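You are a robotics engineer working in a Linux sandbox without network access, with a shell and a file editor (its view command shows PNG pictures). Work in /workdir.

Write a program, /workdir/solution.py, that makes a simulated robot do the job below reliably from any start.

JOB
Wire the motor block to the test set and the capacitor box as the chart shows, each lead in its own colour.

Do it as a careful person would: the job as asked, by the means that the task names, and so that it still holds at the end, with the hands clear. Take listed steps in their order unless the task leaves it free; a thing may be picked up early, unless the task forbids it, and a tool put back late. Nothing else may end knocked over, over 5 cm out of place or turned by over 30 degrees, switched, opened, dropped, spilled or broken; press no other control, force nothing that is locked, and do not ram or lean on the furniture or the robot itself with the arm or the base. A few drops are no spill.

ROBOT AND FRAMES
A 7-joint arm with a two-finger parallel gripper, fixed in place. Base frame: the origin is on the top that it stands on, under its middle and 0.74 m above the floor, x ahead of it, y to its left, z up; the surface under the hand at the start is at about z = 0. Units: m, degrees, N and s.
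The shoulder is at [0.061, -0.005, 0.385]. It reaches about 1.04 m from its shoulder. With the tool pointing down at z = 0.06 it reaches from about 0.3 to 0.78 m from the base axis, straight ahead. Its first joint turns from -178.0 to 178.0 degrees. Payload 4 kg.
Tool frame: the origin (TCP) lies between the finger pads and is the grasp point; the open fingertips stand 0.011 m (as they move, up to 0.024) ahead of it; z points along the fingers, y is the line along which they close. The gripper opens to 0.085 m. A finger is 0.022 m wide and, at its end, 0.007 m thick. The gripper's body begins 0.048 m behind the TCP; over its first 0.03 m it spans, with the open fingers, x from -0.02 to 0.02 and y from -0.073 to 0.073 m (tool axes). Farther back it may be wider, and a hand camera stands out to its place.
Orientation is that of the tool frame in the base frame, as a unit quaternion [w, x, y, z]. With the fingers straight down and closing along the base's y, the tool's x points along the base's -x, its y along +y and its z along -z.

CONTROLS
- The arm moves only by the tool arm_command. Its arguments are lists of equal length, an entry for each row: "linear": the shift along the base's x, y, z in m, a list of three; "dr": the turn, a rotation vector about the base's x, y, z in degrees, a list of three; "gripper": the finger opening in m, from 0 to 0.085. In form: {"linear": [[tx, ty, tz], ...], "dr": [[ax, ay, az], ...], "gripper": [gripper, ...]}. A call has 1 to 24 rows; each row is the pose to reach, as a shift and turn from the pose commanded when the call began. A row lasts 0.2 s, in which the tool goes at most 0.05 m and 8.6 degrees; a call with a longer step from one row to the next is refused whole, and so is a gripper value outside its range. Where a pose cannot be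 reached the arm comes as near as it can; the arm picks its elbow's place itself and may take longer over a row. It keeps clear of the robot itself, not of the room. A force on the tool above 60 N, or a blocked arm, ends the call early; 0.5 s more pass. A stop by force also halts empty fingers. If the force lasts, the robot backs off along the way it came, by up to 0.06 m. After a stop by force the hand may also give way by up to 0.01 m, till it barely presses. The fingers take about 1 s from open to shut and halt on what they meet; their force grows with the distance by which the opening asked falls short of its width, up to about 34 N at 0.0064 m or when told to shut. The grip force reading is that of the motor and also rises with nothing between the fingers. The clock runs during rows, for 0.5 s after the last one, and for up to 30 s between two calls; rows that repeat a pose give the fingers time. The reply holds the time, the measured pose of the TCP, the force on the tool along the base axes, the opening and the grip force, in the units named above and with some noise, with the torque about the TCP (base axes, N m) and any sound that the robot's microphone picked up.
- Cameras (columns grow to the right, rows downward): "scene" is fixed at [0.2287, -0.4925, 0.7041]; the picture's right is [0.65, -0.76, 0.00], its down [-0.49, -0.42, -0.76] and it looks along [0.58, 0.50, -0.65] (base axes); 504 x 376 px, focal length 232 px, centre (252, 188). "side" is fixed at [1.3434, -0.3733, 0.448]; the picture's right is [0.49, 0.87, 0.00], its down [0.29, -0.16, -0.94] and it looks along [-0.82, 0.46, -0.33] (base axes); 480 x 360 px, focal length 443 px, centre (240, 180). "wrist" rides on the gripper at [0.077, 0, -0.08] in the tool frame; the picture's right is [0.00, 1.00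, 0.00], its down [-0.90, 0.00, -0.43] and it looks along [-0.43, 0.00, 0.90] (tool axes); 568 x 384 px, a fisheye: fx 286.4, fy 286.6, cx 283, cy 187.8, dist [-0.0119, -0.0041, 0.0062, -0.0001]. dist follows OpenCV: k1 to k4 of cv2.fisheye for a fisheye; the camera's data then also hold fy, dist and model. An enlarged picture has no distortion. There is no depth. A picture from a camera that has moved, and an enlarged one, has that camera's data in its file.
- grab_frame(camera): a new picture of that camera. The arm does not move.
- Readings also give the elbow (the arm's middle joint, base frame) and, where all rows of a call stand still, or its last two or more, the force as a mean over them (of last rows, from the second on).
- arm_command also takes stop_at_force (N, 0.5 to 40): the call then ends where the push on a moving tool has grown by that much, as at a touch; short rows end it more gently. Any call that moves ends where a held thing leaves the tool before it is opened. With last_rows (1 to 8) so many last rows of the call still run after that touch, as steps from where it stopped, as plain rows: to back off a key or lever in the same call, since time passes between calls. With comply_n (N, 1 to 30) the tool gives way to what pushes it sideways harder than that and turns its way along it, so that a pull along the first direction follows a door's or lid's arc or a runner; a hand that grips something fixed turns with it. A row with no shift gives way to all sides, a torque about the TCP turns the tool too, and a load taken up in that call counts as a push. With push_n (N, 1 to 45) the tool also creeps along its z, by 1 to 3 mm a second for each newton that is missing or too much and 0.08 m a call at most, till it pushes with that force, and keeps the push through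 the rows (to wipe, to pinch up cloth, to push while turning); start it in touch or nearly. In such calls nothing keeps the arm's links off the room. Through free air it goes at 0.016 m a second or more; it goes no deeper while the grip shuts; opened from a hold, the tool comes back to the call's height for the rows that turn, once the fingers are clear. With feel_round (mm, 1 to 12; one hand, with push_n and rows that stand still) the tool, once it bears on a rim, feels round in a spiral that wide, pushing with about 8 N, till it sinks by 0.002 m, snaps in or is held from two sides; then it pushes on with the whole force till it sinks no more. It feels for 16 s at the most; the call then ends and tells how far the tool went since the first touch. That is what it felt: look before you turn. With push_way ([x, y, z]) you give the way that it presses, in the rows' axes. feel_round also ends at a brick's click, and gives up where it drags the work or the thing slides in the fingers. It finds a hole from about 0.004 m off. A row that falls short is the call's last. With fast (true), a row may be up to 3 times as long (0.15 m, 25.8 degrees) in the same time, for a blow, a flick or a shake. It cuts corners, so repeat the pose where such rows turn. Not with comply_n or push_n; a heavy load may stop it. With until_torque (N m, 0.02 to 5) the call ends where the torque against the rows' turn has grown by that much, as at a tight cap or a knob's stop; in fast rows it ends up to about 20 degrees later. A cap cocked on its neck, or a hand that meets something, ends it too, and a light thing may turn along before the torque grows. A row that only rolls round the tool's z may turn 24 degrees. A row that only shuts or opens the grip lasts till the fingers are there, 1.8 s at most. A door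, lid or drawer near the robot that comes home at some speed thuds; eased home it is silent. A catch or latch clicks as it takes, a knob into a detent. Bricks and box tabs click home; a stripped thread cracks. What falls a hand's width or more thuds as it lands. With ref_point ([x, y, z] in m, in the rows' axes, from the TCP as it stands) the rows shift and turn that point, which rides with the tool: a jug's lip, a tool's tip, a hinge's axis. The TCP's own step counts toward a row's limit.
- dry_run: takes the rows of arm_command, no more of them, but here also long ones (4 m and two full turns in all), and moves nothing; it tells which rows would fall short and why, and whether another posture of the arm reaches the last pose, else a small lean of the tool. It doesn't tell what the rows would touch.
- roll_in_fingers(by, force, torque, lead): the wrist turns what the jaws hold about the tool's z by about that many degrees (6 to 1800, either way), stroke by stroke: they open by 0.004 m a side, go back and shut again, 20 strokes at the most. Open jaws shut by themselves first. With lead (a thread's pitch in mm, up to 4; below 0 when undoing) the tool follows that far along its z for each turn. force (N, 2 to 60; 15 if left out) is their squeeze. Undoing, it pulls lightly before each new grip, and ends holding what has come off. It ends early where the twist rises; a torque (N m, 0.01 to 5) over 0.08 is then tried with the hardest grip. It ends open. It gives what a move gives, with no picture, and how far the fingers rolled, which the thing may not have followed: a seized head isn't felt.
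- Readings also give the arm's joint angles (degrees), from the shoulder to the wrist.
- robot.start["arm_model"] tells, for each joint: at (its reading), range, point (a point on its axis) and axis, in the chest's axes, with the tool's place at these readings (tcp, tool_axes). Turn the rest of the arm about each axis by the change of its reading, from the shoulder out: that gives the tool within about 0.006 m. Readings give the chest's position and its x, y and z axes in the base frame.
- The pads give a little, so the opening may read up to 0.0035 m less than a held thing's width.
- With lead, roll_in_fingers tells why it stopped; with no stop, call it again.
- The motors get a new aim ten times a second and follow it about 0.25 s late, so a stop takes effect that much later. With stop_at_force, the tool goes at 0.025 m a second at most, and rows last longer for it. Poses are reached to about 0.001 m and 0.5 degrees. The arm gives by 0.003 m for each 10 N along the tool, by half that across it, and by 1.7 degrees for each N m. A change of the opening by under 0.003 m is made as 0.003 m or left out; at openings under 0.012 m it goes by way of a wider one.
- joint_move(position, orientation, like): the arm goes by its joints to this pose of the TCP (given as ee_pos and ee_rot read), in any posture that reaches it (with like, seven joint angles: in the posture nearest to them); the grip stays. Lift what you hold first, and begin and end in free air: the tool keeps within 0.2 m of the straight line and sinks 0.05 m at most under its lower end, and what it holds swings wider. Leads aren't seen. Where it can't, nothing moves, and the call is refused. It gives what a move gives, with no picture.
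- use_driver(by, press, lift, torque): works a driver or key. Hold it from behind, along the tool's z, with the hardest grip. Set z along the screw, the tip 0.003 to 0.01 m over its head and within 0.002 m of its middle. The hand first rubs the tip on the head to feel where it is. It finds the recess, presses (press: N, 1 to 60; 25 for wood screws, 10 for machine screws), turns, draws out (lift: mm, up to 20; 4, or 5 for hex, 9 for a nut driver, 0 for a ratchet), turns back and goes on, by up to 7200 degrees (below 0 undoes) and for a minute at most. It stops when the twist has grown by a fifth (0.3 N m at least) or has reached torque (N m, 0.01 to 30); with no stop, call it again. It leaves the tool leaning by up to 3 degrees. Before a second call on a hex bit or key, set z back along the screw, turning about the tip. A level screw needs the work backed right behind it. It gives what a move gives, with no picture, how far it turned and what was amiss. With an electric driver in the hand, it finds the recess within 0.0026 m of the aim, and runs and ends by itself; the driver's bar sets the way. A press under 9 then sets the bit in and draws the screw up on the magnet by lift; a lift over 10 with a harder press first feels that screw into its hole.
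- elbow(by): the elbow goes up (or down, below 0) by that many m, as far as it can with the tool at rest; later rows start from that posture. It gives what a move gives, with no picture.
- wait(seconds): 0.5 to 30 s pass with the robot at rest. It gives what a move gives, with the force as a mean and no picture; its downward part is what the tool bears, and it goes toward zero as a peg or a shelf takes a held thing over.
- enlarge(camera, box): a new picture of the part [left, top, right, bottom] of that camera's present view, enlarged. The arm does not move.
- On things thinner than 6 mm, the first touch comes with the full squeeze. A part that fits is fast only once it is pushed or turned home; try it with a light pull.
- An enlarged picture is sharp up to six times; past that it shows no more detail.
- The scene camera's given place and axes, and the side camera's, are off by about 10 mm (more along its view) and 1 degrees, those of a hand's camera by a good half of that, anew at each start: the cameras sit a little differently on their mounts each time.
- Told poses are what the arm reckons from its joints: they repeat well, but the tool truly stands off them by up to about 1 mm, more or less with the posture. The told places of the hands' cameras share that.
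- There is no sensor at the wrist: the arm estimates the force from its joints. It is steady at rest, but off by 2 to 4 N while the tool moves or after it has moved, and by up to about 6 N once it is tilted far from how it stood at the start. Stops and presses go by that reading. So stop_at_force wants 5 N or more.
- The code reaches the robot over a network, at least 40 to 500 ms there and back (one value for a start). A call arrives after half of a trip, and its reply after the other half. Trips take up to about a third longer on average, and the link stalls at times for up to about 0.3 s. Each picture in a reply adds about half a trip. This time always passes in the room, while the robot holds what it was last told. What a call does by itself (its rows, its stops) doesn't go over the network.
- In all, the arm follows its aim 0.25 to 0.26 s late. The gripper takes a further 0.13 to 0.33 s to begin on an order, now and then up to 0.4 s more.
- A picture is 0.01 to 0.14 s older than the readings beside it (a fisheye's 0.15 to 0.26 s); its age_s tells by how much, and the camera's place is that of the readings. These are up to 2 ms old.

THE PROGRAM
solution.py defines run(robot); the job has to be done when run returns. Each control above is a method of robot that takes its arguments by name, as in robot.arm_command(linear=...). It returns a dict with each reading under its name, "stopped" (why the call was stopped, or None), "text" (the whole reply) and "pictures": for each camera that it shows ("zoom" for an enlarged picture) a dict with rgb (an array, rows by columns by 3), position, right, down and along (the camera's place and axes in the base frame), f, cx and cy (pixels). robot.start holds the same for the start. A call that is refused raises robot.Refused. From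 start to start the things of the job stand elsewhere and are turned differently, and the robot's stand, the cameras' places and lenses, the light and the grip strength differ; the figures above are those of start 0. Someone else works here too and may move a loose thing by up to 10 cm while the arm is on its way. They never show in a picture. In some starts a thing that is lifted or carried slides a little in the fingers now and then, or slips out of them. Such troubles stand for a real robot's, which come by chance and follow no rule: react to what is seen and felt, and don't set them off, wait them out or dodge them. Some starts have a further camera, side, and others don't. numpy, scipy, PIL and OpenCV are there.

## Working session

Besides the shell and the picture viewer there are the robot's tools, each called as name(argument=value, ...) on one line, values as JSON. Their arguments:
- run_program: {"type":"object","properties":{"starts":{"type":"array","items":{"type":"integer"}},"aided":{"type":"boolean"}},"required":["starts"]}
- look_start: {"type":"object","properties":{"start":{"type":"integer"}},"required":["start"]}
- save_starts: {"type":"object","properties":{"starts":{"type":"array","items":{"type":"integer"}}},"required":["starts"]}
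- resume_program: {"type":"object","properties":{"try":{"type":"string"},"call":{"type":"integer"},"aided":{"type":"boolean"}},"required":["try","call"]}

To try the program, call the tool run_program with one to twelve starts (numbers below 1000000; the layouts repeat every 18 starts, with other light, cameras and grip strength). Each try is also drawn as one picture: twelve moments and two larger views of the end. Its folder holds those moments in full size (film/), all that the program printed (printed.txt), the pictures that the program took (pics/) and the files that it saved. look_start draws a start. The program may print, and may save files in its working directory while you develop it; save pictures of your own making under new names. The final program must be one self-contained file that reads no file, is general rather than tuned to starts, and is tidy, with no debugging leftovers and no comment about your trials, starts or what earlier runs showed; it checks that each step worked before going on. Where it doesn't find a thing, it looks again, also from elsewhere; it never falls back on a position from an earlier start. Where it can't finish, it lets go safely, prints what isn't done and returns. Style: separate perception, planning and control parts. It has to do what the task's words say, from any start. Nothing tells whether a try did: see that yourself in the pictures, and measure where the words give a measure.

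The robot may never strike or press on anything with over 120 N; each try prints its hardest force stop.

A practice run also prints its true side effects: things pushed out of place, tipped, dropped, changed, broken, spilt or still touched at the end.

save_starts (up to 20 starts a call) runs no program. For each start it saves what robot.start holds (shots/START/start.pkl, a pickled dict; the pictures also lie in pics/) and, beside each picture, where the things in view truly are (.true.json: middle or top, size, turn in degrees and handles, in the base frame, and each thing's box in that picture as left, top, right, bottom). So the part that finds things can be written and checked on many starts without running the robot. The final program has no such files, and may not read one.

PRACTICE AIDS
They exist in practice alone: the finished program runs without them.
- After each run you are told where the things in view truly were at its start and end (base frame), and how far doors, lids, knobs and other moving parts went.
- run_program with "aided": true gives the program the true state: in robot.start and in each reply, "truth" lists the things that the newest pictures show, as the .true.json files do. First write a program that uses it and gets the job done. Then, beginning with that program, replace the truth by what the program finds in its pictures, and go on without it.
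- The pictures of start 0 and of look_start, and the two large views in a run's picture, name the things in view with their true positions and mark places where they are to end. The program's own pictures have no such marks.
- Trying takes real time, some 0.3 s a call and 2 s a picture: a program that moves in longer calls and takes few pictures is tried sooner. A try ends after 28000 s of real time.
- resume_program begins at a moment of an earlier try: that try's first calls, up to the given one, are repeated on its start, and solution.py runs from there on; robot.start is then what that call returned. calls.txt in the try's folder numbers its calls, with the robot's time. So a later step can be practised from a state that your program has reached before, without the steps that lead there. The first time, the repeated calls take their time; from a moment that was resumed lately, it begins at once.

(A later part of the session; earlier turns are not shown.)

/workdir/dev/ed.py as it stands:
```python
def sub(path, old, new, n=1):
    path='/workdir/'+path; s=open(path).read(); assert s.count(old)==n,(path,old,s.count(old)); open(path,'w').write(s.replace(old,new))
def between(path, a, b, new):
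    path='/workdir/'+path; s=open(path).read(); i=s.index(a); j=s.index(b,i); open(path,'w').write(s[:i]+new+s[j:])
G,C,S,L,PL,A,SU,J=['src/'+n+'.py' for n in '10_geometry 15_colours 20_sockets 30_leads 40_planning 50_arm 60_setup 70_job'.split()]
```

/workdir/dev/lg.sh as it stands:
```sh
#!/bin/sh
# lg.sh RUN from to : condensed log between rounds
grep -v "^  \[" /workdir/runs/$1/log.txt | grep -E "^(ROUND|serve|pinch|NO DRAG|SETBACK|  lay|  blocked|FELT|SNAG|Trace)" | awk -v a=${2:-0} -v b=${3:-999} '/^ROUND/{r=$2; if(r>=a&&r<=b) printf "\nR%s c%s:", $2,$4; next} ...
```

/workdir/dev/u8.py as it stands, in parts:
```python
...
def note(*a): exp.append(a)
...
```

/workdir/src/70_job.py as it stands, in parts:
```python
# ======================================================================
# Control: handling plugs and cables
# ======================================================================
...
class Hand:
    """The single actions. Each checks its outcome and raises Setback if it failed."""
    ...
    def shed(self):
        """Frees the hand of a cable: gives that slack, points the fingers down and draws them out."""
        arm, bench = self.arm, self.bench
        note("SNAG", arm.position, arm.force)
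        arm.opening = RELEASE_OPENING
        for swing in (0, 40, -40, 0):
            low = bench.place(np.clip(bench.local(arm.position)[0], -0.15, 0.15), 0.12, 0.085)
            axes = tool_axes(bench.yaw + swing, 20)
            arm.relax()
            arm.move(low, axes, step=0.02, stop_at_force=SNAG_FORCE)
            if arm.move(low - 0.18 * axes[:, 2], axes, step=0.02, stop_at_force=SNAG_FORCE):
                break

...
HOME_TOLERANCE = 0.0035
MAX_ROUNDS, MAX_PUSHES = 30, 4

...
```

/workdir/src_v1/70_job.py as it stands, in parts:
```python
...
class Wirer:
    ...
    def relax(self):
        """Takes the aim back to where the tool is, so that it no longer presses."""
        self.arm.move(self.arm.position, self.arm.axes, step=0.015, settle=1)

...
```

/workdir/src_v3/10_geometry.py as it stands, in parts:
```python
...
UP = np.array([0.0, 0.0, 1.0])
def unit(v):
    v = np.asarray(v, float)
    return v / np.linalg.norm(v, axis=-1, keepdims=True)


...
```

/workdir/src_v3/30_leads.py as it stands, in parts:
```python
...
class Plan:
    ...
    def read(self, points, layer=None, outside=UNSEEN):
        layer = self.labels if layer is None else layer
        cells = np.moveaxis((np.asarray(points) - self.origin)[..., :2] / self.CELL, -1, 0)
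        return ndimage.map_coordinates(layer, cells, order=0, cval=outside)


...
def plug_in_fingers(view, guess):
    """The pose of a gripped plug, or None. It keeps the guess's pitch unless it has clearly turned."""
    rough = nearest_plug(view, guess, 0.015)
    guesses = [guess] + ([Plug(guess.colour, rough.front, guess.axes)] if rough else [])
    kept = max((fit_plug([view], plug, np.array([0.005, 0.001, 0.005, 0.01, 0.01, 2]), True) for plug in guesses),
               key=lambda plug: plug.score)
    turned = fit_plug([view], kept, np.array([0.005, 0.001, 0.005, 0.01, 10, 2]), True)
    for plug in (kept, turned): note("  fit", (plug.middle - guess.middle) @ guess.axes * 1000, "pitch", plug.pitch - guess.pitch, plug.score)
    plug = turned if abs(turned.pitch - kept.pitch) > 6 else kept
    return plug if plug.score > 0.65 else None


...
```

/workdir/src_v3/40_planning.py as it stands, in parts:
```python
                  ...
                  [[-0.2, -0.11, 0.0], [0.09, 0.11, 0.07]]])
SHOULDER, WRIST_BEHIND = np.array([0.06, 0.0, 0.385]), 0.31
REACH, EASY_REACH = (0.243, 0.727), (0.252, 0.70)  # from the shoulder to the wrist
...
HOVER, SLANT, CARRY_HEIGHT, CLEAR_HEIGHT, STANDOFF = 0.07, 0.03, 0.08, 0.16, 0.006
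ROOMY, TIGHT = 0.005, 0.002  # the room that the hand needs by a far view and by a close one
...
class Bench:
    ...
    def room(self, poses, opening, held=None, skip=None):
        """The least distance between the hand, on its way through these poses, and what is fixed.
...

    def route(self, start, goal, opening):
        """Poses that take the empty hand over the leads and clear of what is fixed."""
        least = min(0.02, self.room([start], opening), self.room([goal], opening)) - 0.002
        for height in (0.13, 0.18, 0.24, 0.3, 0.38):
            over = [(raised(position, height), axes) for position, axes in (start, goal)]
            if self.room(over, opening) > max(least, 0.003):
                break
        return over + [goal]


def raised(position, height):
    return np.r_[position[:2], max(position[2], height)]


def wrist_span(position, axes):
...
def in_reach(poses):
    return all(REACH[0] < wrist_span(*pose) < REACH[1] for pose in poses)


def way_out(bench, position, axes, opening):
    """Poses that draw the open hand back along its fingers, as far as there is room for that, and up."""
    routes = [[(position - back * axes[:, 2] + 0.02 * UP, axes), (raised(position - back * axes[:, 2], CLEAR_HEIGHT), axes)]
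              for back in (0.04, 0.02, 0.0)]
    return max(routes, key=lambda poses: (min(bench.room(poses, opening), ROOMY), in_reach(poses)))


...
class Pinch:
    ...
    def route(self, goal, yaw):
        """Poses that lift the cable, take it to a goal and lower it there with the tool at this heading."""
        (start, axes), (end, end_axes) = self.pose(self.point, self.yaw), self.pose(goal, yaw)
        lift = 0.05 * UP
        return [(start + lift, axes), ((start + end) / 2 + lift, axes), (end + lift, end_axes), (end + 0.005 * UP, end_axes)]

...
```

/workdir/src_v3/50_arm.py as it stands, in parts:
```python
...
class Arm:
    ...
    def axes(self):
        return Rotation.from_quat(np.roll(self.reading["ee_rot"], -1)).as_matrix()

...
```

View /workdir/tmp/m.png

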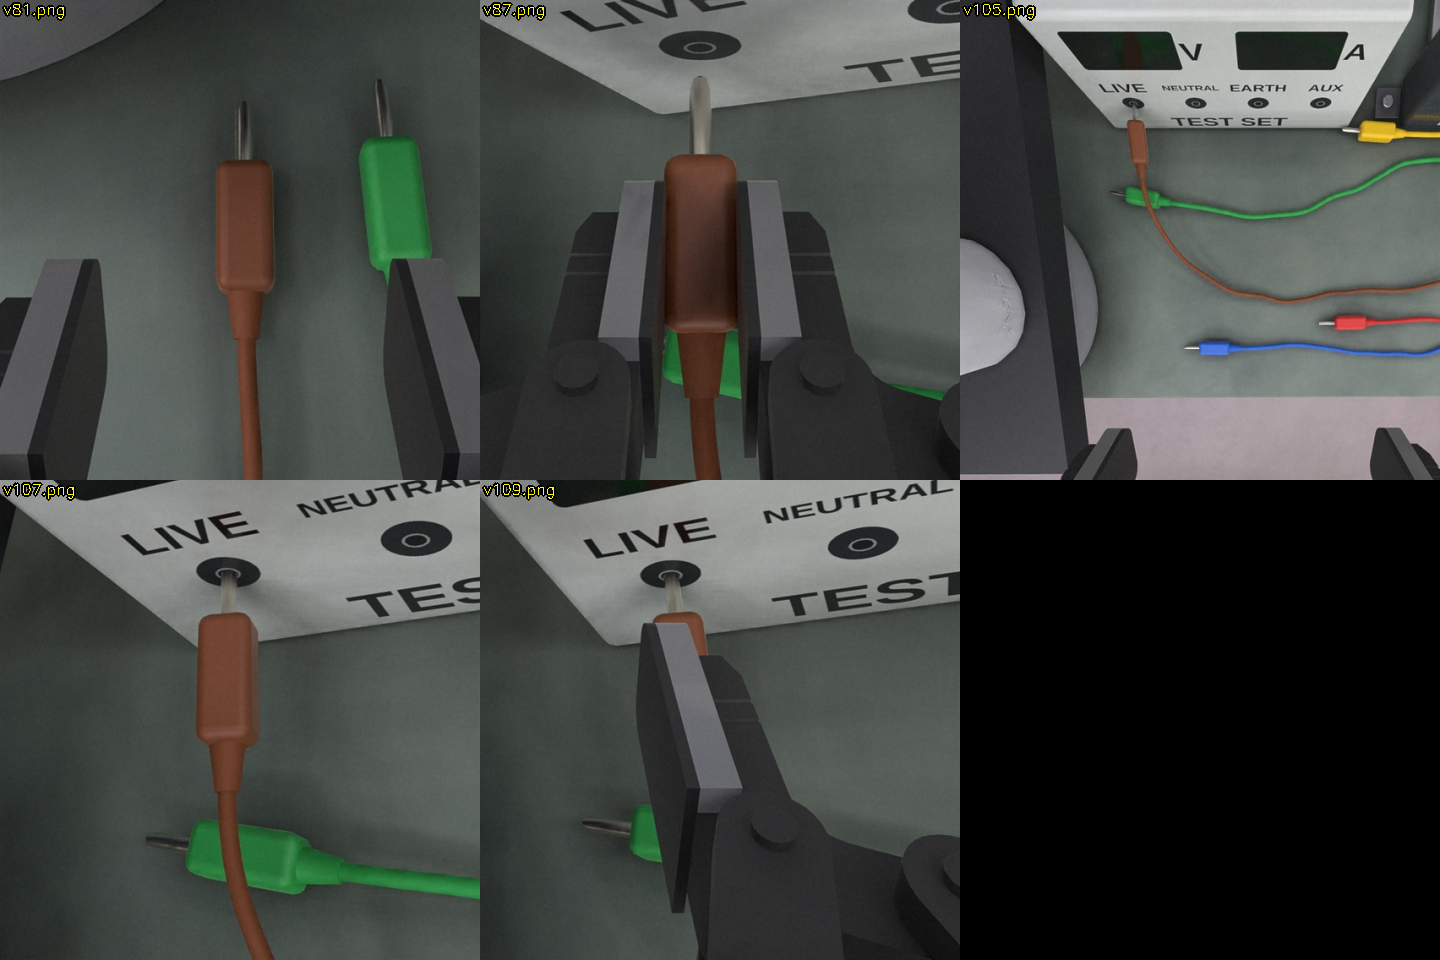

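```bash
cd /workdir && cat > dev/fits.py <<'EOF'
import re,glob,sys,numpy as np
N=lambda l:[float(x) for x in re.findall(r'-?\d+\.?\d*(?:e[-+]\d+)?',l)]
A=[]
for f in sorted(sum((glob.glob(f'/workdir/runs/{r}_*/log.txt') for r in sys.argv[1:]),[])):
    L=open(f).read().split('\n')
    for i,l in enumerate(L):
        if l.startswith('  fit') and L[i+1].startswith('  fit'):
            a,b=N(l),N(L[i+1]); A.append(b[3])
            if abs(b[3])>5 or a[4]<0.9 or abs(a[0])>2 or abs(a[2])>2.5:
                o=[x for x in L[i:i+25] if x.startswith(('pressed','SETB','FELT'))]
                print(f[14:26],L[i-1].split()[0],np.round(a[:3],1),a[4],'| pitch',b[3],b[4],'|',re.sub(r'\[[^]]*\] (True|False)',r'\1',o[0])[:60] if o else '')
print(len(A),np.mean(A),np.std(A))
EOF
python3 dev/fits.py 011 013; sh dev/lg.sh 013_start27 | sed -E 's/\| exp [^|]*//g' | cut -c1-200
```

```text
011_start1/l [434] [ 1.6  0.4 -4.7] 0.889 | pitch 6.984 0.971 | FELT short [-1.243  5.829  0.58 ] [-1.21  8.05  1.85]
011_start1/l [507] [ 7.5  0.7 -1.8] 0.914 | pitch 9.384 1.0 | pressed off [-0.278 -1.087  0.36 ] push 19.425 True
011_start15/ [206] [ 6.8 -1.7 -0.5] 0.771 | pitch -0.433 0.771 | pressed off [ 1.074 -0.292  1.36 ] push 10.731 True
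011_start16/ [343] [ 6.5  0.6 -0.7] 0.914 | pitch -0.835 0.914 | pressed off [-1.856  0.528  1.982] push 30.562 True
011_start3/l [317] [ 0.4  0.  -2.6] 1.0 | pitch 1.512 1.0 | pressed off [0.097 0.094 0.5  ] push 15.16 True
011_start3/l [343] [-0.7 -0.  -0.5] 0.824 | pitch 4.817 0.829 | pressed off [-0.099  0.564  0.018] push 14.44 True
011_start4/l [254] [ 0.7  0.2 -2.5] 1.0 | pitch 1.94 1.0 | pressed off [-0.338 -0.457  0.86 ] push 17.826 True
013_start20/ [62] [ 0.3 -0.4  0.1] 1.0 | pitch 5.335 1.0 | pressed off [-0.115  0.21   0.522] push 15.749 True
013_start20/ [265] [ 0.2 -0.5 -1.1] 0.794 | pitch -1.054 0.8 | pressed off [-0.024 -0.05   0.128] push 18.164 True
013_start24/ [87] [-0.2 -0.4  0.2] 1.0 | pitch 6.716 1.0 | FELT short [1.27  9.736 5.095] [ -0.55 -10.08  -1.13]
013_start26/ [306] [ 0.8 -0.2 -2.7] 1.0 | pitch -0.065 1.0 | pressed off [0.216 0.169 0.112] push 13.93 True
013_start27/ [118] [ 0.8 -0.2 -0.1] 1.0 | pitch 7.618 1.0 | pressed off [-0.053  0.104  1.411] push 12.999 True
013_start27/ [325] [ 1.1 -0.1 -2.4] 0.941 | pitch 7.235 1.0 | pressed off [ 0.109 -4.452  0.435] push 26.41 True
013_start27/ [429] [ 0.5 -0.1 -0.5] 1.0 | pitch 6.557 1.0 | pressed off [-0.18  -2.005  0.773] push 26.369 True
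013_start29/ [257] [-0.1  0.3  0.4] 1.0 | pitch 7.011 1.0 | pressed off [ 0.247 -0.433  1.11 ] push 18.595 True
013_start33/ [147] [  2.9  -1.4 -13.2] 0.686 | pitch 12.29 0.629 | SETBACK the plug has slipped in the fingers
219 1.1277351598173515 2.0516485816197707
 
R0 c35: | green 2 T [-0.137 0.04] 90 | pinch [-0.07 0.04] run 0.068 yaw 65 way 87 52 to [-0.158 0.133] 80 
R1 c51: | green 2 T [-0.238 0.119] 80 | bh F F 
R2 c75: | green 5 T [0.284 0.009] -74 | pinch [0.103 0.07] run 0.195 yaw -73 way -73 30 to [-0.004 0.101] -73 
R3 c91: | green 5 T [0.177] -74 | pinch [0.071 0.069] run 0.114 yaw -60 way -60 30 to [0.108 0.131] -100
R4 c107: | green 5 T [0.184 0.054] -32 | bh F T 
R5 c131: | blue 1 T [-0.268 0.062] 81 | pinch [-0.205 0.071] run 0.064 yaw 83 way 83 15 to [-0.23 0.142] 80 
R6 c147: | blue 1 T [-0.288 0.129] 77 | bh F F 
R7 c172: | blue 7 T [0.217 0.078] -66 | bh T T | pinch [0.118 0.127] run 0.112 yaw -65 way -65 30 to [0.095 0.155] -80 
R8 c193: | blue 7 T [0.194 0.106] -62 | bh F T | SETBACK the fingers did not shut on the plug alone 
R9 c212: | blue 7 T [0.193 0.106] -61 | bh F T | SETBACK the fingers did not shut on the plug alone 
R10 c231: | blue 7 T [0.193 0.107] -62 | pinch [0.039 0.168] run 0.168 yaw -86 way -86 30 to [-0.073 0.175] -86 
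R11 c247: | blue 7 T [0.097 0.146] -81 | bh F F 
R12 c272: | brown 6 T [0.238 0.102] -93 | bh F F 
R13 c297: | brown 0 T [-0.326 0.099] 95 | pinch [-0.267 0.093] run 0.06 yaw 93 way 93 30 to [-0.265 0.119] 80
R14 c313: | brown 0 T [-0.325 0.108] 84 | bh F F 
R15 c343: | yellow 9 T [0.387 0.185] -95 | bh F F 
R16 c368: | yellow 4 F [-0.153 0.152] 82 | pinch [0.038 0.195] run 0.198 yaw -75 way 104 30 to [0.143 0.169] -75 
R17 c384: | yellow 4 T [-0.041 0.184] 95 | pinch [0.052 0.177] run 0.094 yaw 84 way 84 30 to [-0.006 0.12] 60
R18 c400: | yellow 4 T [-0.082 0.193] 126 | pinch [0.025 0.156] run 0.125 yaw -90 way 67 30 to [0.003 0.13] -120
R19 c417: | red 3 T [-0.144 0.207] 86 | bh F T
R20 c445: | red 8 T [0.317 0.217] -98 | bh F F
R21 c470: | yellow 4 T [-0.078 0.202] 136 | pinch [0.073 0.171] run 0.18 yaw 81 way 81 15 to [0.138 0.181] 81
R22 c486: | yellow 4 T [-0.019 0.197] 124 | pinch [0.053 0.154] run 0.085 yaw 89 way 89 30 to [-0.007 0.121] 0.0 
R23 c505: | yellow 4 T [-0.075 0.152] 134 | pinch [-0.028 0.111] run 0.063 yaw -65 way 114 30 to [-0.09 0.119] -100
R24 c523: | yellow 4 T [-0.139 0.129] 97 | bh F T
R25 c549:
```

```bash
cd /workdir && grep -c "one more step follows" src/70_job.py; python3 - <<'EOF'
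exec(open('dev/ed.py').read())
sub(L,'''    plug = turned if abs(turned.pitch - kept.pitch) > 6 else kept
''','''    plug = turned if abs(turned.pitch - kept.pitch) > (6 if turned.score > kept.score + 0.04 else 11) else kept
''')
between(PL,'def way_out(','''# ======================================================================
# Planning: taking''','''def ahead_and_up(axes):
    """The level way that the tool is tilted toward, and the upright as the hand's lean tips it."""
    ahead = unit(np.cross(UP, axes[:, 1]))
    return ahead, np.cross(axes[:, 1], ahead)


def descent(position, axes, slant):
    """Three poses that come down to this one: hovering, from `slant` behind it; just above it; there."""
    ahead, up = ahead_and_up(axes)
    return [(position + HOVER * up - slant * ahead, axes), (position + 0.016 * up, axes), (position, axes)]


def way_out(bench, position, axes, opening):
    """Poses that draw the open hand back along its fingers, as far as there is room for that, and up."""
    backs = [position - back * axes[:, 2] + 0.02 * ahead_and_up(axes)[1] for back in (0.04, 0.02, 0.0)]
    routes = [[(back, axes), (raised(back, CLEAR_HEIGHT), axes)] for back in backs]
    return max(routes, key=lambda poses: (min(bench.room(poses, opening), ROOMY), in_reach(poses)))


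''')
between(PL,'    def route(self, start, goal, opening):','def raised(','''    def route(self, start, goal, opening):
        """Poses that take the empty hand over the leads, away from the stand and clear of what is fixed."""
        enough = max(min(0.02, self.room([start], opening), self.room([goal], opening)) - 0.003, 0.003)
        options = []
        for height in (0.13, 0.18, 0.24, 0.3, 0.38):
            over = [(np.maximum(position, [OFF_STAND, -np.inf, height]), axes) for position, axes in (start, goal)]
            rooms = [min(self.room(poses, opening), enough) for poses in (over, [start, over[0]], [over[1], goal])]
            options.append((rooms[0], sum(rooms), over))
            if min(rooms) == enough:
                break
        return max(options, key=lambda option: option[:2])[2] + [goal]


''')
sub(PL,'SHOULDER, WRIST_BEHIND =','OFF_STAND = 0.25\nSHOULDER, WRIST_BEHIND =')
sub(J,'-0.15, 0.15), 0.12, 0.085)','-0.08, 0.08), 0.12, 0.085)')
sub(J,'MAX_ROUNDS, MAX_PUSHES = 30, 4','MAX_ROUNDS, MAX_PUSHES = 70, 5')
EOF
cat > dev/e9.py <<'EOF'

# injection: first insertion of each socket is left half in
MAX_ROUNDS = 40
_press = Hand.press_home; _half = set()
def _p(self, held, home):
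    k = int(np.linalg.norm(self.bench.sockets - home.front, axis=1).argmin())
    if k not in _half and k in (0, 1, 2, 5, 6, 9):
        _half.add(k); self.arm.relax(); note("HALF", k); return False
    return _press(self, held, home)
Hand.press_home = _p
EOF
sh dev/build.sh dev/e9.py; python3 dev/u8.py 2 | head -2
```

```text
1
2 [24, 12, 0, 0, 0, 0, 0, 0, 0, 0] first [2, 6, 1, 0, 5, 4, 7, 9, 3, 8] 1.7s
   brown 0 True [-0.2994  0.1024] 115 -> (0.373, 42, 30) [] 0.4s
```

run_program(starts=[1,4,7,10,12,17,6,13], aided=true)

```text
start 1: the program ran to its end; ended at 952 s after 482 calls; force stops 0; side effects: none; picture: runs/014_start1/film.png
truly, at the start (base frame, m): red test lead middle [0.416, 0.163, 0.003]; red test plug middle [0.672, 0.163, 0.007], turned 9.0 degrees; red test plug middle [0.16, 0.163, 0.007], turned -14.0 degrees; blue test lead middle [0.595, 0.075, 0.003]; blue test plug middle [0.848, 0.037, 0.007], turned -4.0 degrees; blue test plug middle [0.342, 0.11, 0.007], turned -7.0 degrees; yellow test lead middle [0.427, 0.038, 0.004]; yellow test plug middle [0.673, -0.029, 0.007], turned 98.0 degrees; yellow test plug middle [0.178, 0.092, 0.007], turned -74.0 degrees; brown test lead middle [0.52, 0.065, 0.005]; brown test plug middle [0.771, 0.075, 0.007], turned -9.0 degrees; brown test plug middle [0.266, 0.034, 0.007], turned -120.0 degrees; green test lead middle [0.45, 0.01, 0.003]; green test plug middle [0.705, 0.007, 0.007], turned 124.0 degrees; green test plug middle [0.195, 0.011, 0.007], turned -38.0 degrees
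truly, at the end (base frame, m): red test lead middle [0.459, 0.063, 0.026]; red test plug middle [0.633, -0.038, 0.045], turned -8.0 degrees; red test plug middle [0.286, -0.038, 0.046], turned -90.0 degrees; blue test lead middle [0.567, 0.061, 0.028]; blue test plug middle [0.729, -0.038, 0.045], turned -2.0 degrees; blue test plug middle [0.391, -0.038, 0.045], turned -2.0 degrees; yellow test lead middle [0.39, 0.071, 0.018]; yellow test plug middle [0.529, -0.038, 0.045], turned -52.0 degrees; yellow test plug middle [0.234, -0.038, 0.045], turned 152.0 degrees; brown test lead middle [0.607, 0.064, 0.023]; brown test plug middle [0.777, -0.038, 0.045], turned -1.0 degrees; brown test plug middle [0.437, -0.038, 0.045], turned 138.0 degrees; green test lead middle [0.564, 0.08, 0.018]; green test plug middle [0.681, -0.038, 0.045], turned 180.0 degrees; green test plug middle [0.483, -0.038, 0.045], turned 163.0 degrees
All ten plugs are home.
t 952.2 calls 482 {'pinch': 4}

start 4: the program ran to its end; ended at 973 s after 482 calls; force stops 0; side effects: none; picture: runs/014_start4/film.png
truly, at the start (base frame, m): red test lead middle [0.502, -0.055, 0.003]; red test plug middle [0.246, -0.071, 0.007], turned -165.0 degrees; red test plug middle [0.757, -0.036, 0.007], turned 170.0 degrees; blue test lead middle [0.393, -0.046, 0.003]; blue test plug middle [0.137, -0.061, 0.007], turned -172.0 degrees; blue test plug middle [0.648, -0.031, 0.007], turned 172.0 degrees; yellow test lead middle [0.598, 0.008, 0.003]; yellow test plug middle [0.342, -0.003, 0.007], turned -172.0 degrees; yellow test plug middle [0.854, 0.019, 0.007], turned 166.0 degrees; brown test lead middle [0.405, 0.094, 0.003]; brown test plug middle [0.149, 0.079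, 0.007], turned -168.0 degrees; brown test plug middle [0.66, 0.11, 0.007], turned 170.0 degrees; green test lead middle [0.483, 0.117, 0.003]; green test plug middle [0.227, 0.114, 0.007], turned -139.0 degrees; green test plug middle [0.739, 0.119, 0.007], turned 93.0 degrees
truly, at the end (base frame, m): red test lead middle [0.491, 0.037, 0.027]; red test plug middle [0.317, 0.138, 0.045], turned 39.0 degrees; red test plug middle [0.664, 0.138, 0.045], turned 131.0 degrees; blue test lead middle [0.391, 0.034, 0.025]; blue test plug middle [0.221, 0.138, 0.045], turned 180.0 degrees; blue test plug middle [0.559, 0.138, 0.045], turned 113.0 degrees; yellow test lead middle [0.567, 0.025, 0.018]; yellow test plug middle [0.421, 0.138, 0.045], turned 104.0 degrees; yellow test plug middle [0.716, 0.138, 0.045], turned -167.0 degrees; brown test lead middle [0.344, 0.038, 0.018]; brown test plug middle [0.173, 0.138, 0.045], turned 179.0 degrees; brown test plug middle [0.513, 0.138, 0.045], turned -33.0 degrees; green test lead middle [0.365, 0.012, 0.018]; green test plug middle [0.269, 0.138, 0.045], turned 177.0 degrees; green test plug middle [0.467, 0.138, 0.045], turned -95.0 degrees
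All ten plugs are home.
t 972.6 calls 482 {'pinch': 5, 'the cable does not lie free': 1}

start 7: the program ran to its end; ended at 979 s after 478 calls; force stops 0; side effects: none; picture: runs/014_start7/film.png
truly, at the start (base frame, m): red test lead middle [0.466, 0.093, 0.004]; red test plug middle [0.718, 0.131, 0.007], turned -126.0 degrees; red test plug middle [0.211, 0.082, 0.007], turned 17.0 degrees; blue test lead middle [0.575, 0.088, 0.003]; blue test plug middle [0.828, 0.116, 0.007], turned -22.0 degrees; blue test plug middle [0.321, 0.076, 0.007], turned -70.0 degrees; yellow test lead middle [0.4, 0.032, 0.003]; yellow test plug middle [0.656, 0.029, 0.007], turned 5.0 degrees; yellow test plug middle [0.144, 0.035, 0.007], turned -17.0 degrees; brown test lead middle [0.541, -0.062, 0.004]; brown test plug middle [0.795, -0.051, 0.007], turned 54.0 degrees; brown test plug middle [0.286, -0.07, 0.007], turned -167.0 degrees; green test lead middle [0.403, -0.055, 0.003]; green test plug middle [0.655, -0.075, 0.007], turned 167.0 degrees; green test plug middle [0.148, -0.048, 0.007], turned -121.0 degrees; wiring chart middle [0.132, -0.332, 0.133], turned -169.0 degrees
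truly, at the end (base frame, m): red test lead middle [0.458, 0.015, 0.026]; red test plug middle [0.633, -0.088, 0.045], turned 76.0 degrees; red test plug middle [0.286, -0.088, 0.045], turned 147.0 degrees; blue test lead middle [0.552, 0.017, 0.023]; blue test plug middle [0.729, -0.088, 0.045], turned 0.0 degrees; blue test plug middle [0.391, -0.088, 0.045], turned 56.0 degrees; yellow test lead middle [0.383, 0.023, 0.019]; yellow test plug middle [0.529, -0.088, 0.045], turned -5.0 degrees; yellow test plug middle [0.234, -0.088, 0.045], turned 2.0 degrees; brown test lead middle [0.613, 0.005, 0.02]; brown test plug middle [0.777, -0.088, 0.045], turned -1.0 degrees; brown test plug middle [0.437, -0.088, 0.045], turned 126.0 degrees; green test lead middle [0.588, 0.025, 0.017]; green test plug middle [0.681, -0.088, 0.045], turned -53.0 degrees; green test plug middle [0.483, -0.088, 0.045], turned 108.0 degrees
All ten plugs are home.
t 979.2 calls 478 {'pinch': 4, 'the lead did not come along': 1}

start 10: the program ran to its end; ended at 788 s after 414 calls; force stops 0; side effects: none; picture: runs/014_start10/film.png
truly, at the start (base frame, m): red test lead middle [0.43, -0.071, 0.003]; red test plug middle [0.174, -0.066, 0.007], turned -173.0 degrees; red test plug middle [0.686, -0.077, 0.007], turned 164.0 degrees; blue test lead middle [0.418, -0.02, 0.003]; blue test plug middle [0.162, -0.029, 0.007], turned -174.0 degrees; blue test plug middle [0.673, -0.011, 0.007], turned 175.0 degrees; yellow test lead middle [0.591, 0.038, 0.003]; yellow test plug middle [0.344, 0.01, 0.007], turned 105.0 degrees; yellow test plug middle [0.841, 0.059, 0.007], turned 129.0 degrees; brown test lead middle [0.399, 0.043, 0.004]; brown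 test plug middle [0.147, 0.034, 0.007], turned -93.0 degrees; brown test plug middle [0.649, 0.014, 0.007], turned 0.0 degrees; green test lead middle [0.431, 0.07, 0.003]; green test plug middle [0.175, 0.069, 0.007], turned -155.0 degrees; green test plug middle [0.687, 0.072, 0.007], turned 156.0 degrees
truly, at the end (base frame, m): red test lead middle [0.492, 0.036, 0.027]; red test plug middle [0.317, 0.138, 0.045], turned 140.0 degrees; red test plug middle [0.664, 0.138, 0.045], turned -64.0 degrees; blue test lead middle [0.391, 0.034, 0.027]; blue test plug middle [0.221, 0.138, 0.045], turned 179.0 degrees; blue test plug middle [0.559, 0.138, 0.045], turned 91.0 degrees; yellow test lead middle [0.568, 0.025, 0.019]; yellow test plug middle [0.421, 0.138, 0.045], turned 118.0 degrees; yellow test plug middle [0.716, 0.138, 0.045], turned -55.0 degrees; brown test lead middle [0.344, 0.038, 0.018]; brown test plug middle [0.173, 0.138, 0.045], turned 179.0 degrees; brown test plug middle [0.513, 0.138, 0.045], turned -4.0 degrees; green test lead middle [0.377, 0.016, 0.018]; green test plug middle [0.269, 0.138, 0.045], turned 175.0 degrees; green test plug middle [0.467, 0.138, 0.045], turned -84.0 degrees
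All ten plugs are home.
t 787.8 calls 414 {}

start 12: the program ran to its end; ended at 1206 s after 597 calls; force stops 0; side effects: none; picture: runs/014_start12/film.png
truly, at the start (base frame, m): red test lead middle [0.558, -0.04, 0.003]; red test plug middle [0.302, -0.047, 0.007], turned -170.0 degrees; red test plug middle [0.814, -0.033, 0.007], turned 167.0 degrees; blue test lead middle [0.456, -0.075, 0.003]; blue test plug middle [0.2, -0.07, 0.007], turned -177.0 degrees; blue test plug middle [0.712, -0.079, 0.007], turned 172.0 degrees; yellow test lead middle [0.595, 0.081, 0.003]; yellow test plug middle [0.34, 0.106, 0.007], turned -6.0 degrees; yellow test plug middle [0.85, 0.058, 0.007], turned 163.0 degrees; brown test lead middle [0.514, 0.124, 0.003]; brown test plug middle [0.258, 0.137, 0.007], turned -161.0 degrees; brown test plug middle [0.77, 0.113, 0.007], turned -168.0 degrees; green test lead middle [0.409, 0.09, 0.003]; green test plug middle [0.156, 0.049, 0.007], turned -144.0 degrees; green test plug middle [0.661, 0.134, 0.007], turned 11.0 degrees; wiring chart middle [0.818, 0.383, 0.133], turned 13.0 degrees
truly, at the end (base frame, m): red test lead middle [0.49, 0.038, 0.022]; red test plug middle [0.317, 0.138, 0.045], turned 147.0 degrees; red test plug middle [0.664, 0.138, 0.045], turned -103.0 degrees; blue test lead middle [0.383, 0.039, 0.024]; blue test plug middle [0.221, 0.138, 0.045], turned 179.0 degrees; blue test plug middle [0.559, 0.137, 0.045], turned -8.0 degrees; yellow test lead middle [0.567, 0.028, 0.017]; yellow test plug middle [0.421, 0.138, 0.045], turned 137.0 degrees; yellow test plug middle [0.716, 0.138, 0.045], turned -118.0 degrees; brown test lead middle [0.362, 0.05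, 0.022]; brown test plug middle [0.173, 0.138, 0.045], turned 180.0 degrees; brown test plug middle [0.513, 0.138, 0.045], turned -49.0 degrees; green test lead middle [0.382, 0.047, 0.023]; green test plug middle [0.269, 0.138, 0.045], turned 175.0 degrees; green test plug middle [0.467, 0.138, 0.045], turned -4.0 degrees
All ten plugs are home.
t 1206.2 calls 597 {'pinch': 8, 'the fingers missed the cable': 1, 'FELT short': 1, 'the lead did not come along': 3}

start 17: the program ran to its end; ended at 988 s after 450 calls; force stops 0; side effects: none; picture: runs/014_start17/film.png
truly, at the start (base frame, m): red test lead middle [0.429, 0.198, 0.003]; red test plug middle [0.684, 0.224, 0.007], turned 15.0 degrees; red test plug middle [0.175, 0.171, 0.007], turned -8.0 degrees; blue test lead middle [0.588, 0.155, 0.003]; blue test plug middle [0.844, 0.151, 0.007], turned 4.0 degrees; blue test plug middle [0.332, 0.157, 0.007], turned -8.0 degrees; yellow test lead middle [0.425, 0.119, 0.003]; yellow test plug middle [0.681, 0.129, 0.007], turned 14.0 degrees; yellow test plug middle [0.169, 0.105, 0.007], turned -9.0 degrees; brown test lead middle [0.529, 0.077, 0.003]; brown test plug middle [0.782, 0.042, 0.007], turned 4.0 degrees; brown test plug middle [0.28, 0.13, 0.007], turned -45.0 degrees; green test lead middle [0.445, 0.048, 0.003]; green test plug middle [0.7, 0.026, 0.007], turned 19.0 degrees; green test plug middle [0.19, 0.069, 0.007], turned -28.0 degrees
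truly, at the end (base frame, m): red test lead middle [0.459, 0.114, 0.027]; red test plug middle [0.633, 0.012, 0.045], turned -22.0 degrees; red test plug middle [0.286, 0.012, 0.045], turned -64.0 degrees; blue test lead middle [0.544, 0.112, 0.022]; blue test plug middle [0.729, 0.012, 0.045], turned 0.0 degrees; blue test plug middle [0.391, 0.012, 0.045], turned 144.0 degrees; yellow test lead middle [0.376, 0.116, 0.02]; yellow test plug middle [0.529, 0.012, 0.045], turned -152.0 degrees; yellow test plug middle [0.234, 0.012, 0.045], turned 73.0 degrees; brown test lead middle [0.607, 0.112, 0.022]; brown test plug middle [0.777, 0.012, 0.045], turned -1.0 degrees; brown test plug middle [0.437, 0.012, 0.045], turned 97.0 degrees; green test lead middle [0.556, 0.118, 0.018]; green test plug middle [0.681, 0.012, 0.045], turned -149.0 degrees; green test plug middle [0.483, 0.012, 0.045], turned -165.0 degrees
All ten plugs are home.
t 987.1 calls 450 {'pinch': 2, 'FELT short': 1}

start 6: the program ran to its end; ended at 1192 s after 590 calls; force stops 0; side effects: none; picture: runs/014_start6/film.png
truly, at the start (base frame, m): red test lead middle [0.611, -0.041, 0.004]; red test plug middle [0.361, -0.01, 0.007], turned -90.0 degrees; red test plug middle [0.863, -0.065, 0.007], turned 80.0 degrees; blue test lead middle [0.478, -0.048, 0.004]; blue test plug middle [0.225, -0.049, 0.007], turned 96.0 degrees; blue test plug middle [0.728, -0.036, 0.007], turned -81.0 degrees; yellow test lead middle [0.626, 0.129, 0.003]; yellow test plug middle [0.371, 0.145, 0.007], turned -177.0 degrees; yellow test plug middle [0.882, 0.113, 0.007], turned 160.0 degrees; brown test lead middle [0.49, 0.058, 0.004]; brown test plug middle [0.252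, 0.133, 0.007], turned -32.0 degrees; brown test plug middle [0.742, 0.036, 0.007], turned 115.0 degrees; green test lead middle [0.412, 0.103, 0.003]; green test plug middle [0.164, 0.092, 0.007], turned 118.0 degrees; green test plug middle [0.664, 0.115, 0.007], turned 116.0 degrees
truly, at the end (base frame, m): red test lead middle [0.487, 0.06, 0.033]; red test plug middle [0.317, 0.138, 0.045], turned 168.0 degrees; red test plug middle [0.664, 0.138, 0.045], turned -148.0 degrees; blue test lead middle [0.378, 0.037, 0.027]; blue test plug middle [0.221, 0.138, 0.045], turned -180.0 degrees; blue test plug middle [0.559, 0.138, 0.045], turned -149.0 degrees; yellow test lead middle [0.563, 0.025, 0.019]; yellow test plug middle [0.421, 0.138, 0.045], turned 72.0 degrees; yellow test plug middle [0.716, 0.138, 0.045], turned -164.0 degrees; brown test lead middle [0.351, 0.042, 0.024]; brown test plug middle [0.173, 0.137, 0.045], turned 179.0 degrees; brown test plug middle [0.513, 0.138, 0.045], turned -151.0 degrees; green test lead middle [0.398, 0.02, 0.02]; green test plug middle [0.269, 0.138, 0.045], turned 0.0 degrees; green test plug middle [0.467, 0.138, 0.045], turned -45.0 degrees
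All ten plugs are home.
t 1191.5 calls 590 {'pinch': 7, 'the lead did not come along': 3, 'SNAG': 2}

start 13: the program ran to its end; ended at 943 s after 467 calls; force stops 0; side effects: none; picture: runs/014_start13/film.png
truly, at the start (base frame, m): red test lead middle [0.382, 0.23, 0.003]; red test plug middle [0.638, 0.233, 0.007], turned 9.0 degrees; red test plug middle [0.126, 0.227, 0.007], turned -14.0 degrees; blue test lead middle [0.581, 0.179, 0.003]; blue test plug middle [0.836, 0.168, 0.007], turned 2.0 degrees; blue test plug middle [0.329, 0.202, 0.007], turned 26.0 degrees; yellow test lead middle [0.397, 0.141, 0.003]; yellow test plug middle [0.651, 0.14, 0.007], turned 20.0 degrees; yellow test plug middle [0.144, 0.169, 0.007], turned -2.0 degrees; brown test lead middle [0.513, 0.016, 0.004]; brown test plug middle [0.768, 0.01, 0.007], turned 72.0 degrees; brown test plug middle [0.26, 0.01, 0.007], turned -138.0 degrees; green test lead middle [0.415, 0.033, 0.004]; green test plug middle [0.67, 0.032, 0.007], turned -33.0 degrees; green test plug middle [0.162, 0.015, 0.007], turned -39.0 degrees
truly, at the end (base frame, m): red test lead middle [0.458, 0.112, 0.025]; red test plug middle [0.633, 0.012, 0.045], turned -5.0 degrees; red test plug middle [0.286, 0.012, 0.045], turned -145.0 degrees; blue test lead middle [0.558, 0.115, 0.024]; blue test plug middle [0.729, 0.012, 0.045], turned 0.0 degrees; blue test plug middle [0.391, 0.012, 0.045], turned 155.0 degrees; yellow test lead middle [0.384, 0.125, 0.018]; yellow test plug middle [0.529, 0.012, 0.045], turned -44.0 degrees; yellow test plug middle [0.234, 0.012, 0.045], turned 40.0 degrees; brown test lead middle [0.59, 0.107, 0.02]; brown test plug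 middle [0.777, 0.012, 0.045], turned 0.0 degrees; brown test plug middle [0.437, 0.012, 0.045], turned 146.0 degrees; green test lead middle [0.539, 0.11, 0.019]; green test plug middle [0.681, 0.012, 0.045], turned -131.0 degrees; green test plug middle [0.483, 0.012, 0.045], turned 104.0 degrees
All ten plugs are home.
t 942.5 calls 467 {'pinch': 2, 'the lead did not come along': 1}
```

```bash
cd /workdir && ls && wc -l src/*.py && cat dev/build.sh && cat dev/dbg.py
```

```text
__pycache__
dev
pics
runs
shots
solution.py
src
src_v1
src_v2
src_v3
start0
tmp
  133 src/10_geometry.py
   38 src/15_colours.py
  118 src/20_sockets.py
   23 src/25_chart.py
  246 src/30_leads.py
  453 src/40_planning.py
  131 src/50_arm.py
   85 src/60_setup.py
  348 src/70_job.py
 1575 total
#!/bin/sh
# dev build: sh dev/build.sh [extra.py]
cd /workdir && cat src/*.py $1 dev/dbg.py > solution.py && python3 -m py_compile solution.py

# ---- development only: logs every call and keeps every picture ----
import pickle as _pk, builtins as _bi
np.set_printoptions(precision=3, suppress=True, linewidth=170)
_log = open('log.txt', 'w')
def note(*a):
    if a and a[0] in ('SETBACK', 'pinch', 'FELT short', 'SNAG'): _events.append(str(a[1]) if a[0] == 'SETBACK' else a[0])
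    _bi.print(*[round(float(x), 3) if isinstance(x, float) else x for x in a], file=_log); _log.flush()
class _Spy:
    def __init__(s, r):
        s._r = r; s.start = r.start; s.Refused = r.Refused; s.n = 0; s.last = r.start; s.truth = r.start.get('truth'); s.pics = {}
    def __getattr__(s, name):
        fn = getattr(s._r, name)
        def call(**kw):
            s.n += 1
            try: rep = fn(**kw)
            except s.Refused as e:
                note(f'  [{s.n}] {name} REFUSED {e}'); raise
            if rep.get('truth'): s.truth = rep['truth']
            if 'ee_pos' in rep:
                s.last = rep
                extra = [l for l in rep['text'].split('\n') if l.split(':')[0] not in ('t','ee_pos','ee_rot','ft_force','ft_torque','finger_gap','finger_force','joint angles','elbow','chest position','chest axes','mean force',"joints allow a turn about the tool's z of")]
                note(f"  [{s.n}] {name[:5]} t={rep['t']} p={rep['ee_pos']} F={rep.get('mean force', rep['ft_force'])} g={rep['finger_gap']} q={[int(v) for v in rep['joint angles']]}", *extra, 'STOP ' + str(rep['stopped']) if rep['stopped'] else '')
            elif name == 'dry_run': note(f'  [{s.n}] dry', rep['text'][:300].replace('\n', ' | '))
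            if name in ('enlarge', 'grab_frame'):
                pic = dict(list(rep['pictures'].values())[0]); pic.update(ee_pos=s.last['ee_pos'], ee_rot=s.last['ee_rot'], gap=s.last['finger_gap'], truth=rep.get('truth'), box=kw.get('box'))
                list(rep['pictures'].values())[0]['n'] = s.n
                pic['rgb'] = cv2.imencode('.jpg', pic['rgb'][:, :, ::-1], [cv2.IMWRITE_JPEG_QUALITY, 98, cv2.IMWRITE_JPEG_SAMPLING_FACTOR, cv2.IMWRITE_JPEG_SAMPLING_FACTOR_444])[1]
                _pk.dump(pic, open(f'p{s.n:03d}.pkl', 'wb')); note(f'  [{s.n}] pic')
            return rep
        return call
_events = []; _spy = []
def note_plan(plan, wirer, ends, k):
    end = ends[0] if ends else None
    bench = wirer.bench
    pal = np.array([[40,40,230],[40,80,140],[40,220,240],[60,180,60],[230,100,40],[60,60,60],[150,150,150]], np.uint8)
    im = np.ascontiguousarray(pal[plan.labels.T[::-1]]); px = lambda x: (int((x[0] - plan.origin[0]) * 1000), im.shape[0] - int((x[1] - plan.origin[1]) * 1000))
    for i, S in enumerate(bench.sockets): cv2.circle(im, px(S + 0.008 * bench.inward), 6, pal[bench.wanted[i]].tolist(), -1 if i in bench.filled else 1)
    if end: cv2.arrowedLine(im, px(end.plug.middle), px(end.plug.at(0.03)), (255, 255, 255), 2 if end.seen else 1)
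    cv2.imwrite(f'plan{k:02d}.png', im)
    _pk.dump(dict(sockets=bench.sockets, wanted=bench.wanted, filled=set(bench.filled), mount=_arms[0].mount, white=_arms[0].white, n=_spy[0].n, heights=wirer.hand.heights, **{a: getattr(wirer, a) for a in ('effort', 'misses', 'pushes', 'snapped', 'pinched')}), open(f'state{k:02d}.pkl', 'wb'))
    note(f'ROUND {k} call {_spy[0].n} t={_spy[0].last["t"]} filled={sorted(bench.filled)}', [e.socket if e.seen else f'{e.socket}?' for e in ends])
_arms = []; _arm_init = Arm.__init__
def _init(s, r): _arm_init(s, r); _arms.append(s)
Arm.__init__ = _init
_run = run
def run(robot):
    import traceback
    _spy.append(_Spy(robot))
    try: _run(_spy[0]); _bi.print('t', _spy[0].last['t'], 'calls', _spy[0].n, dict(Counter(_events)))
    except Exception:
        note(traceback.format_exc()); raise
```

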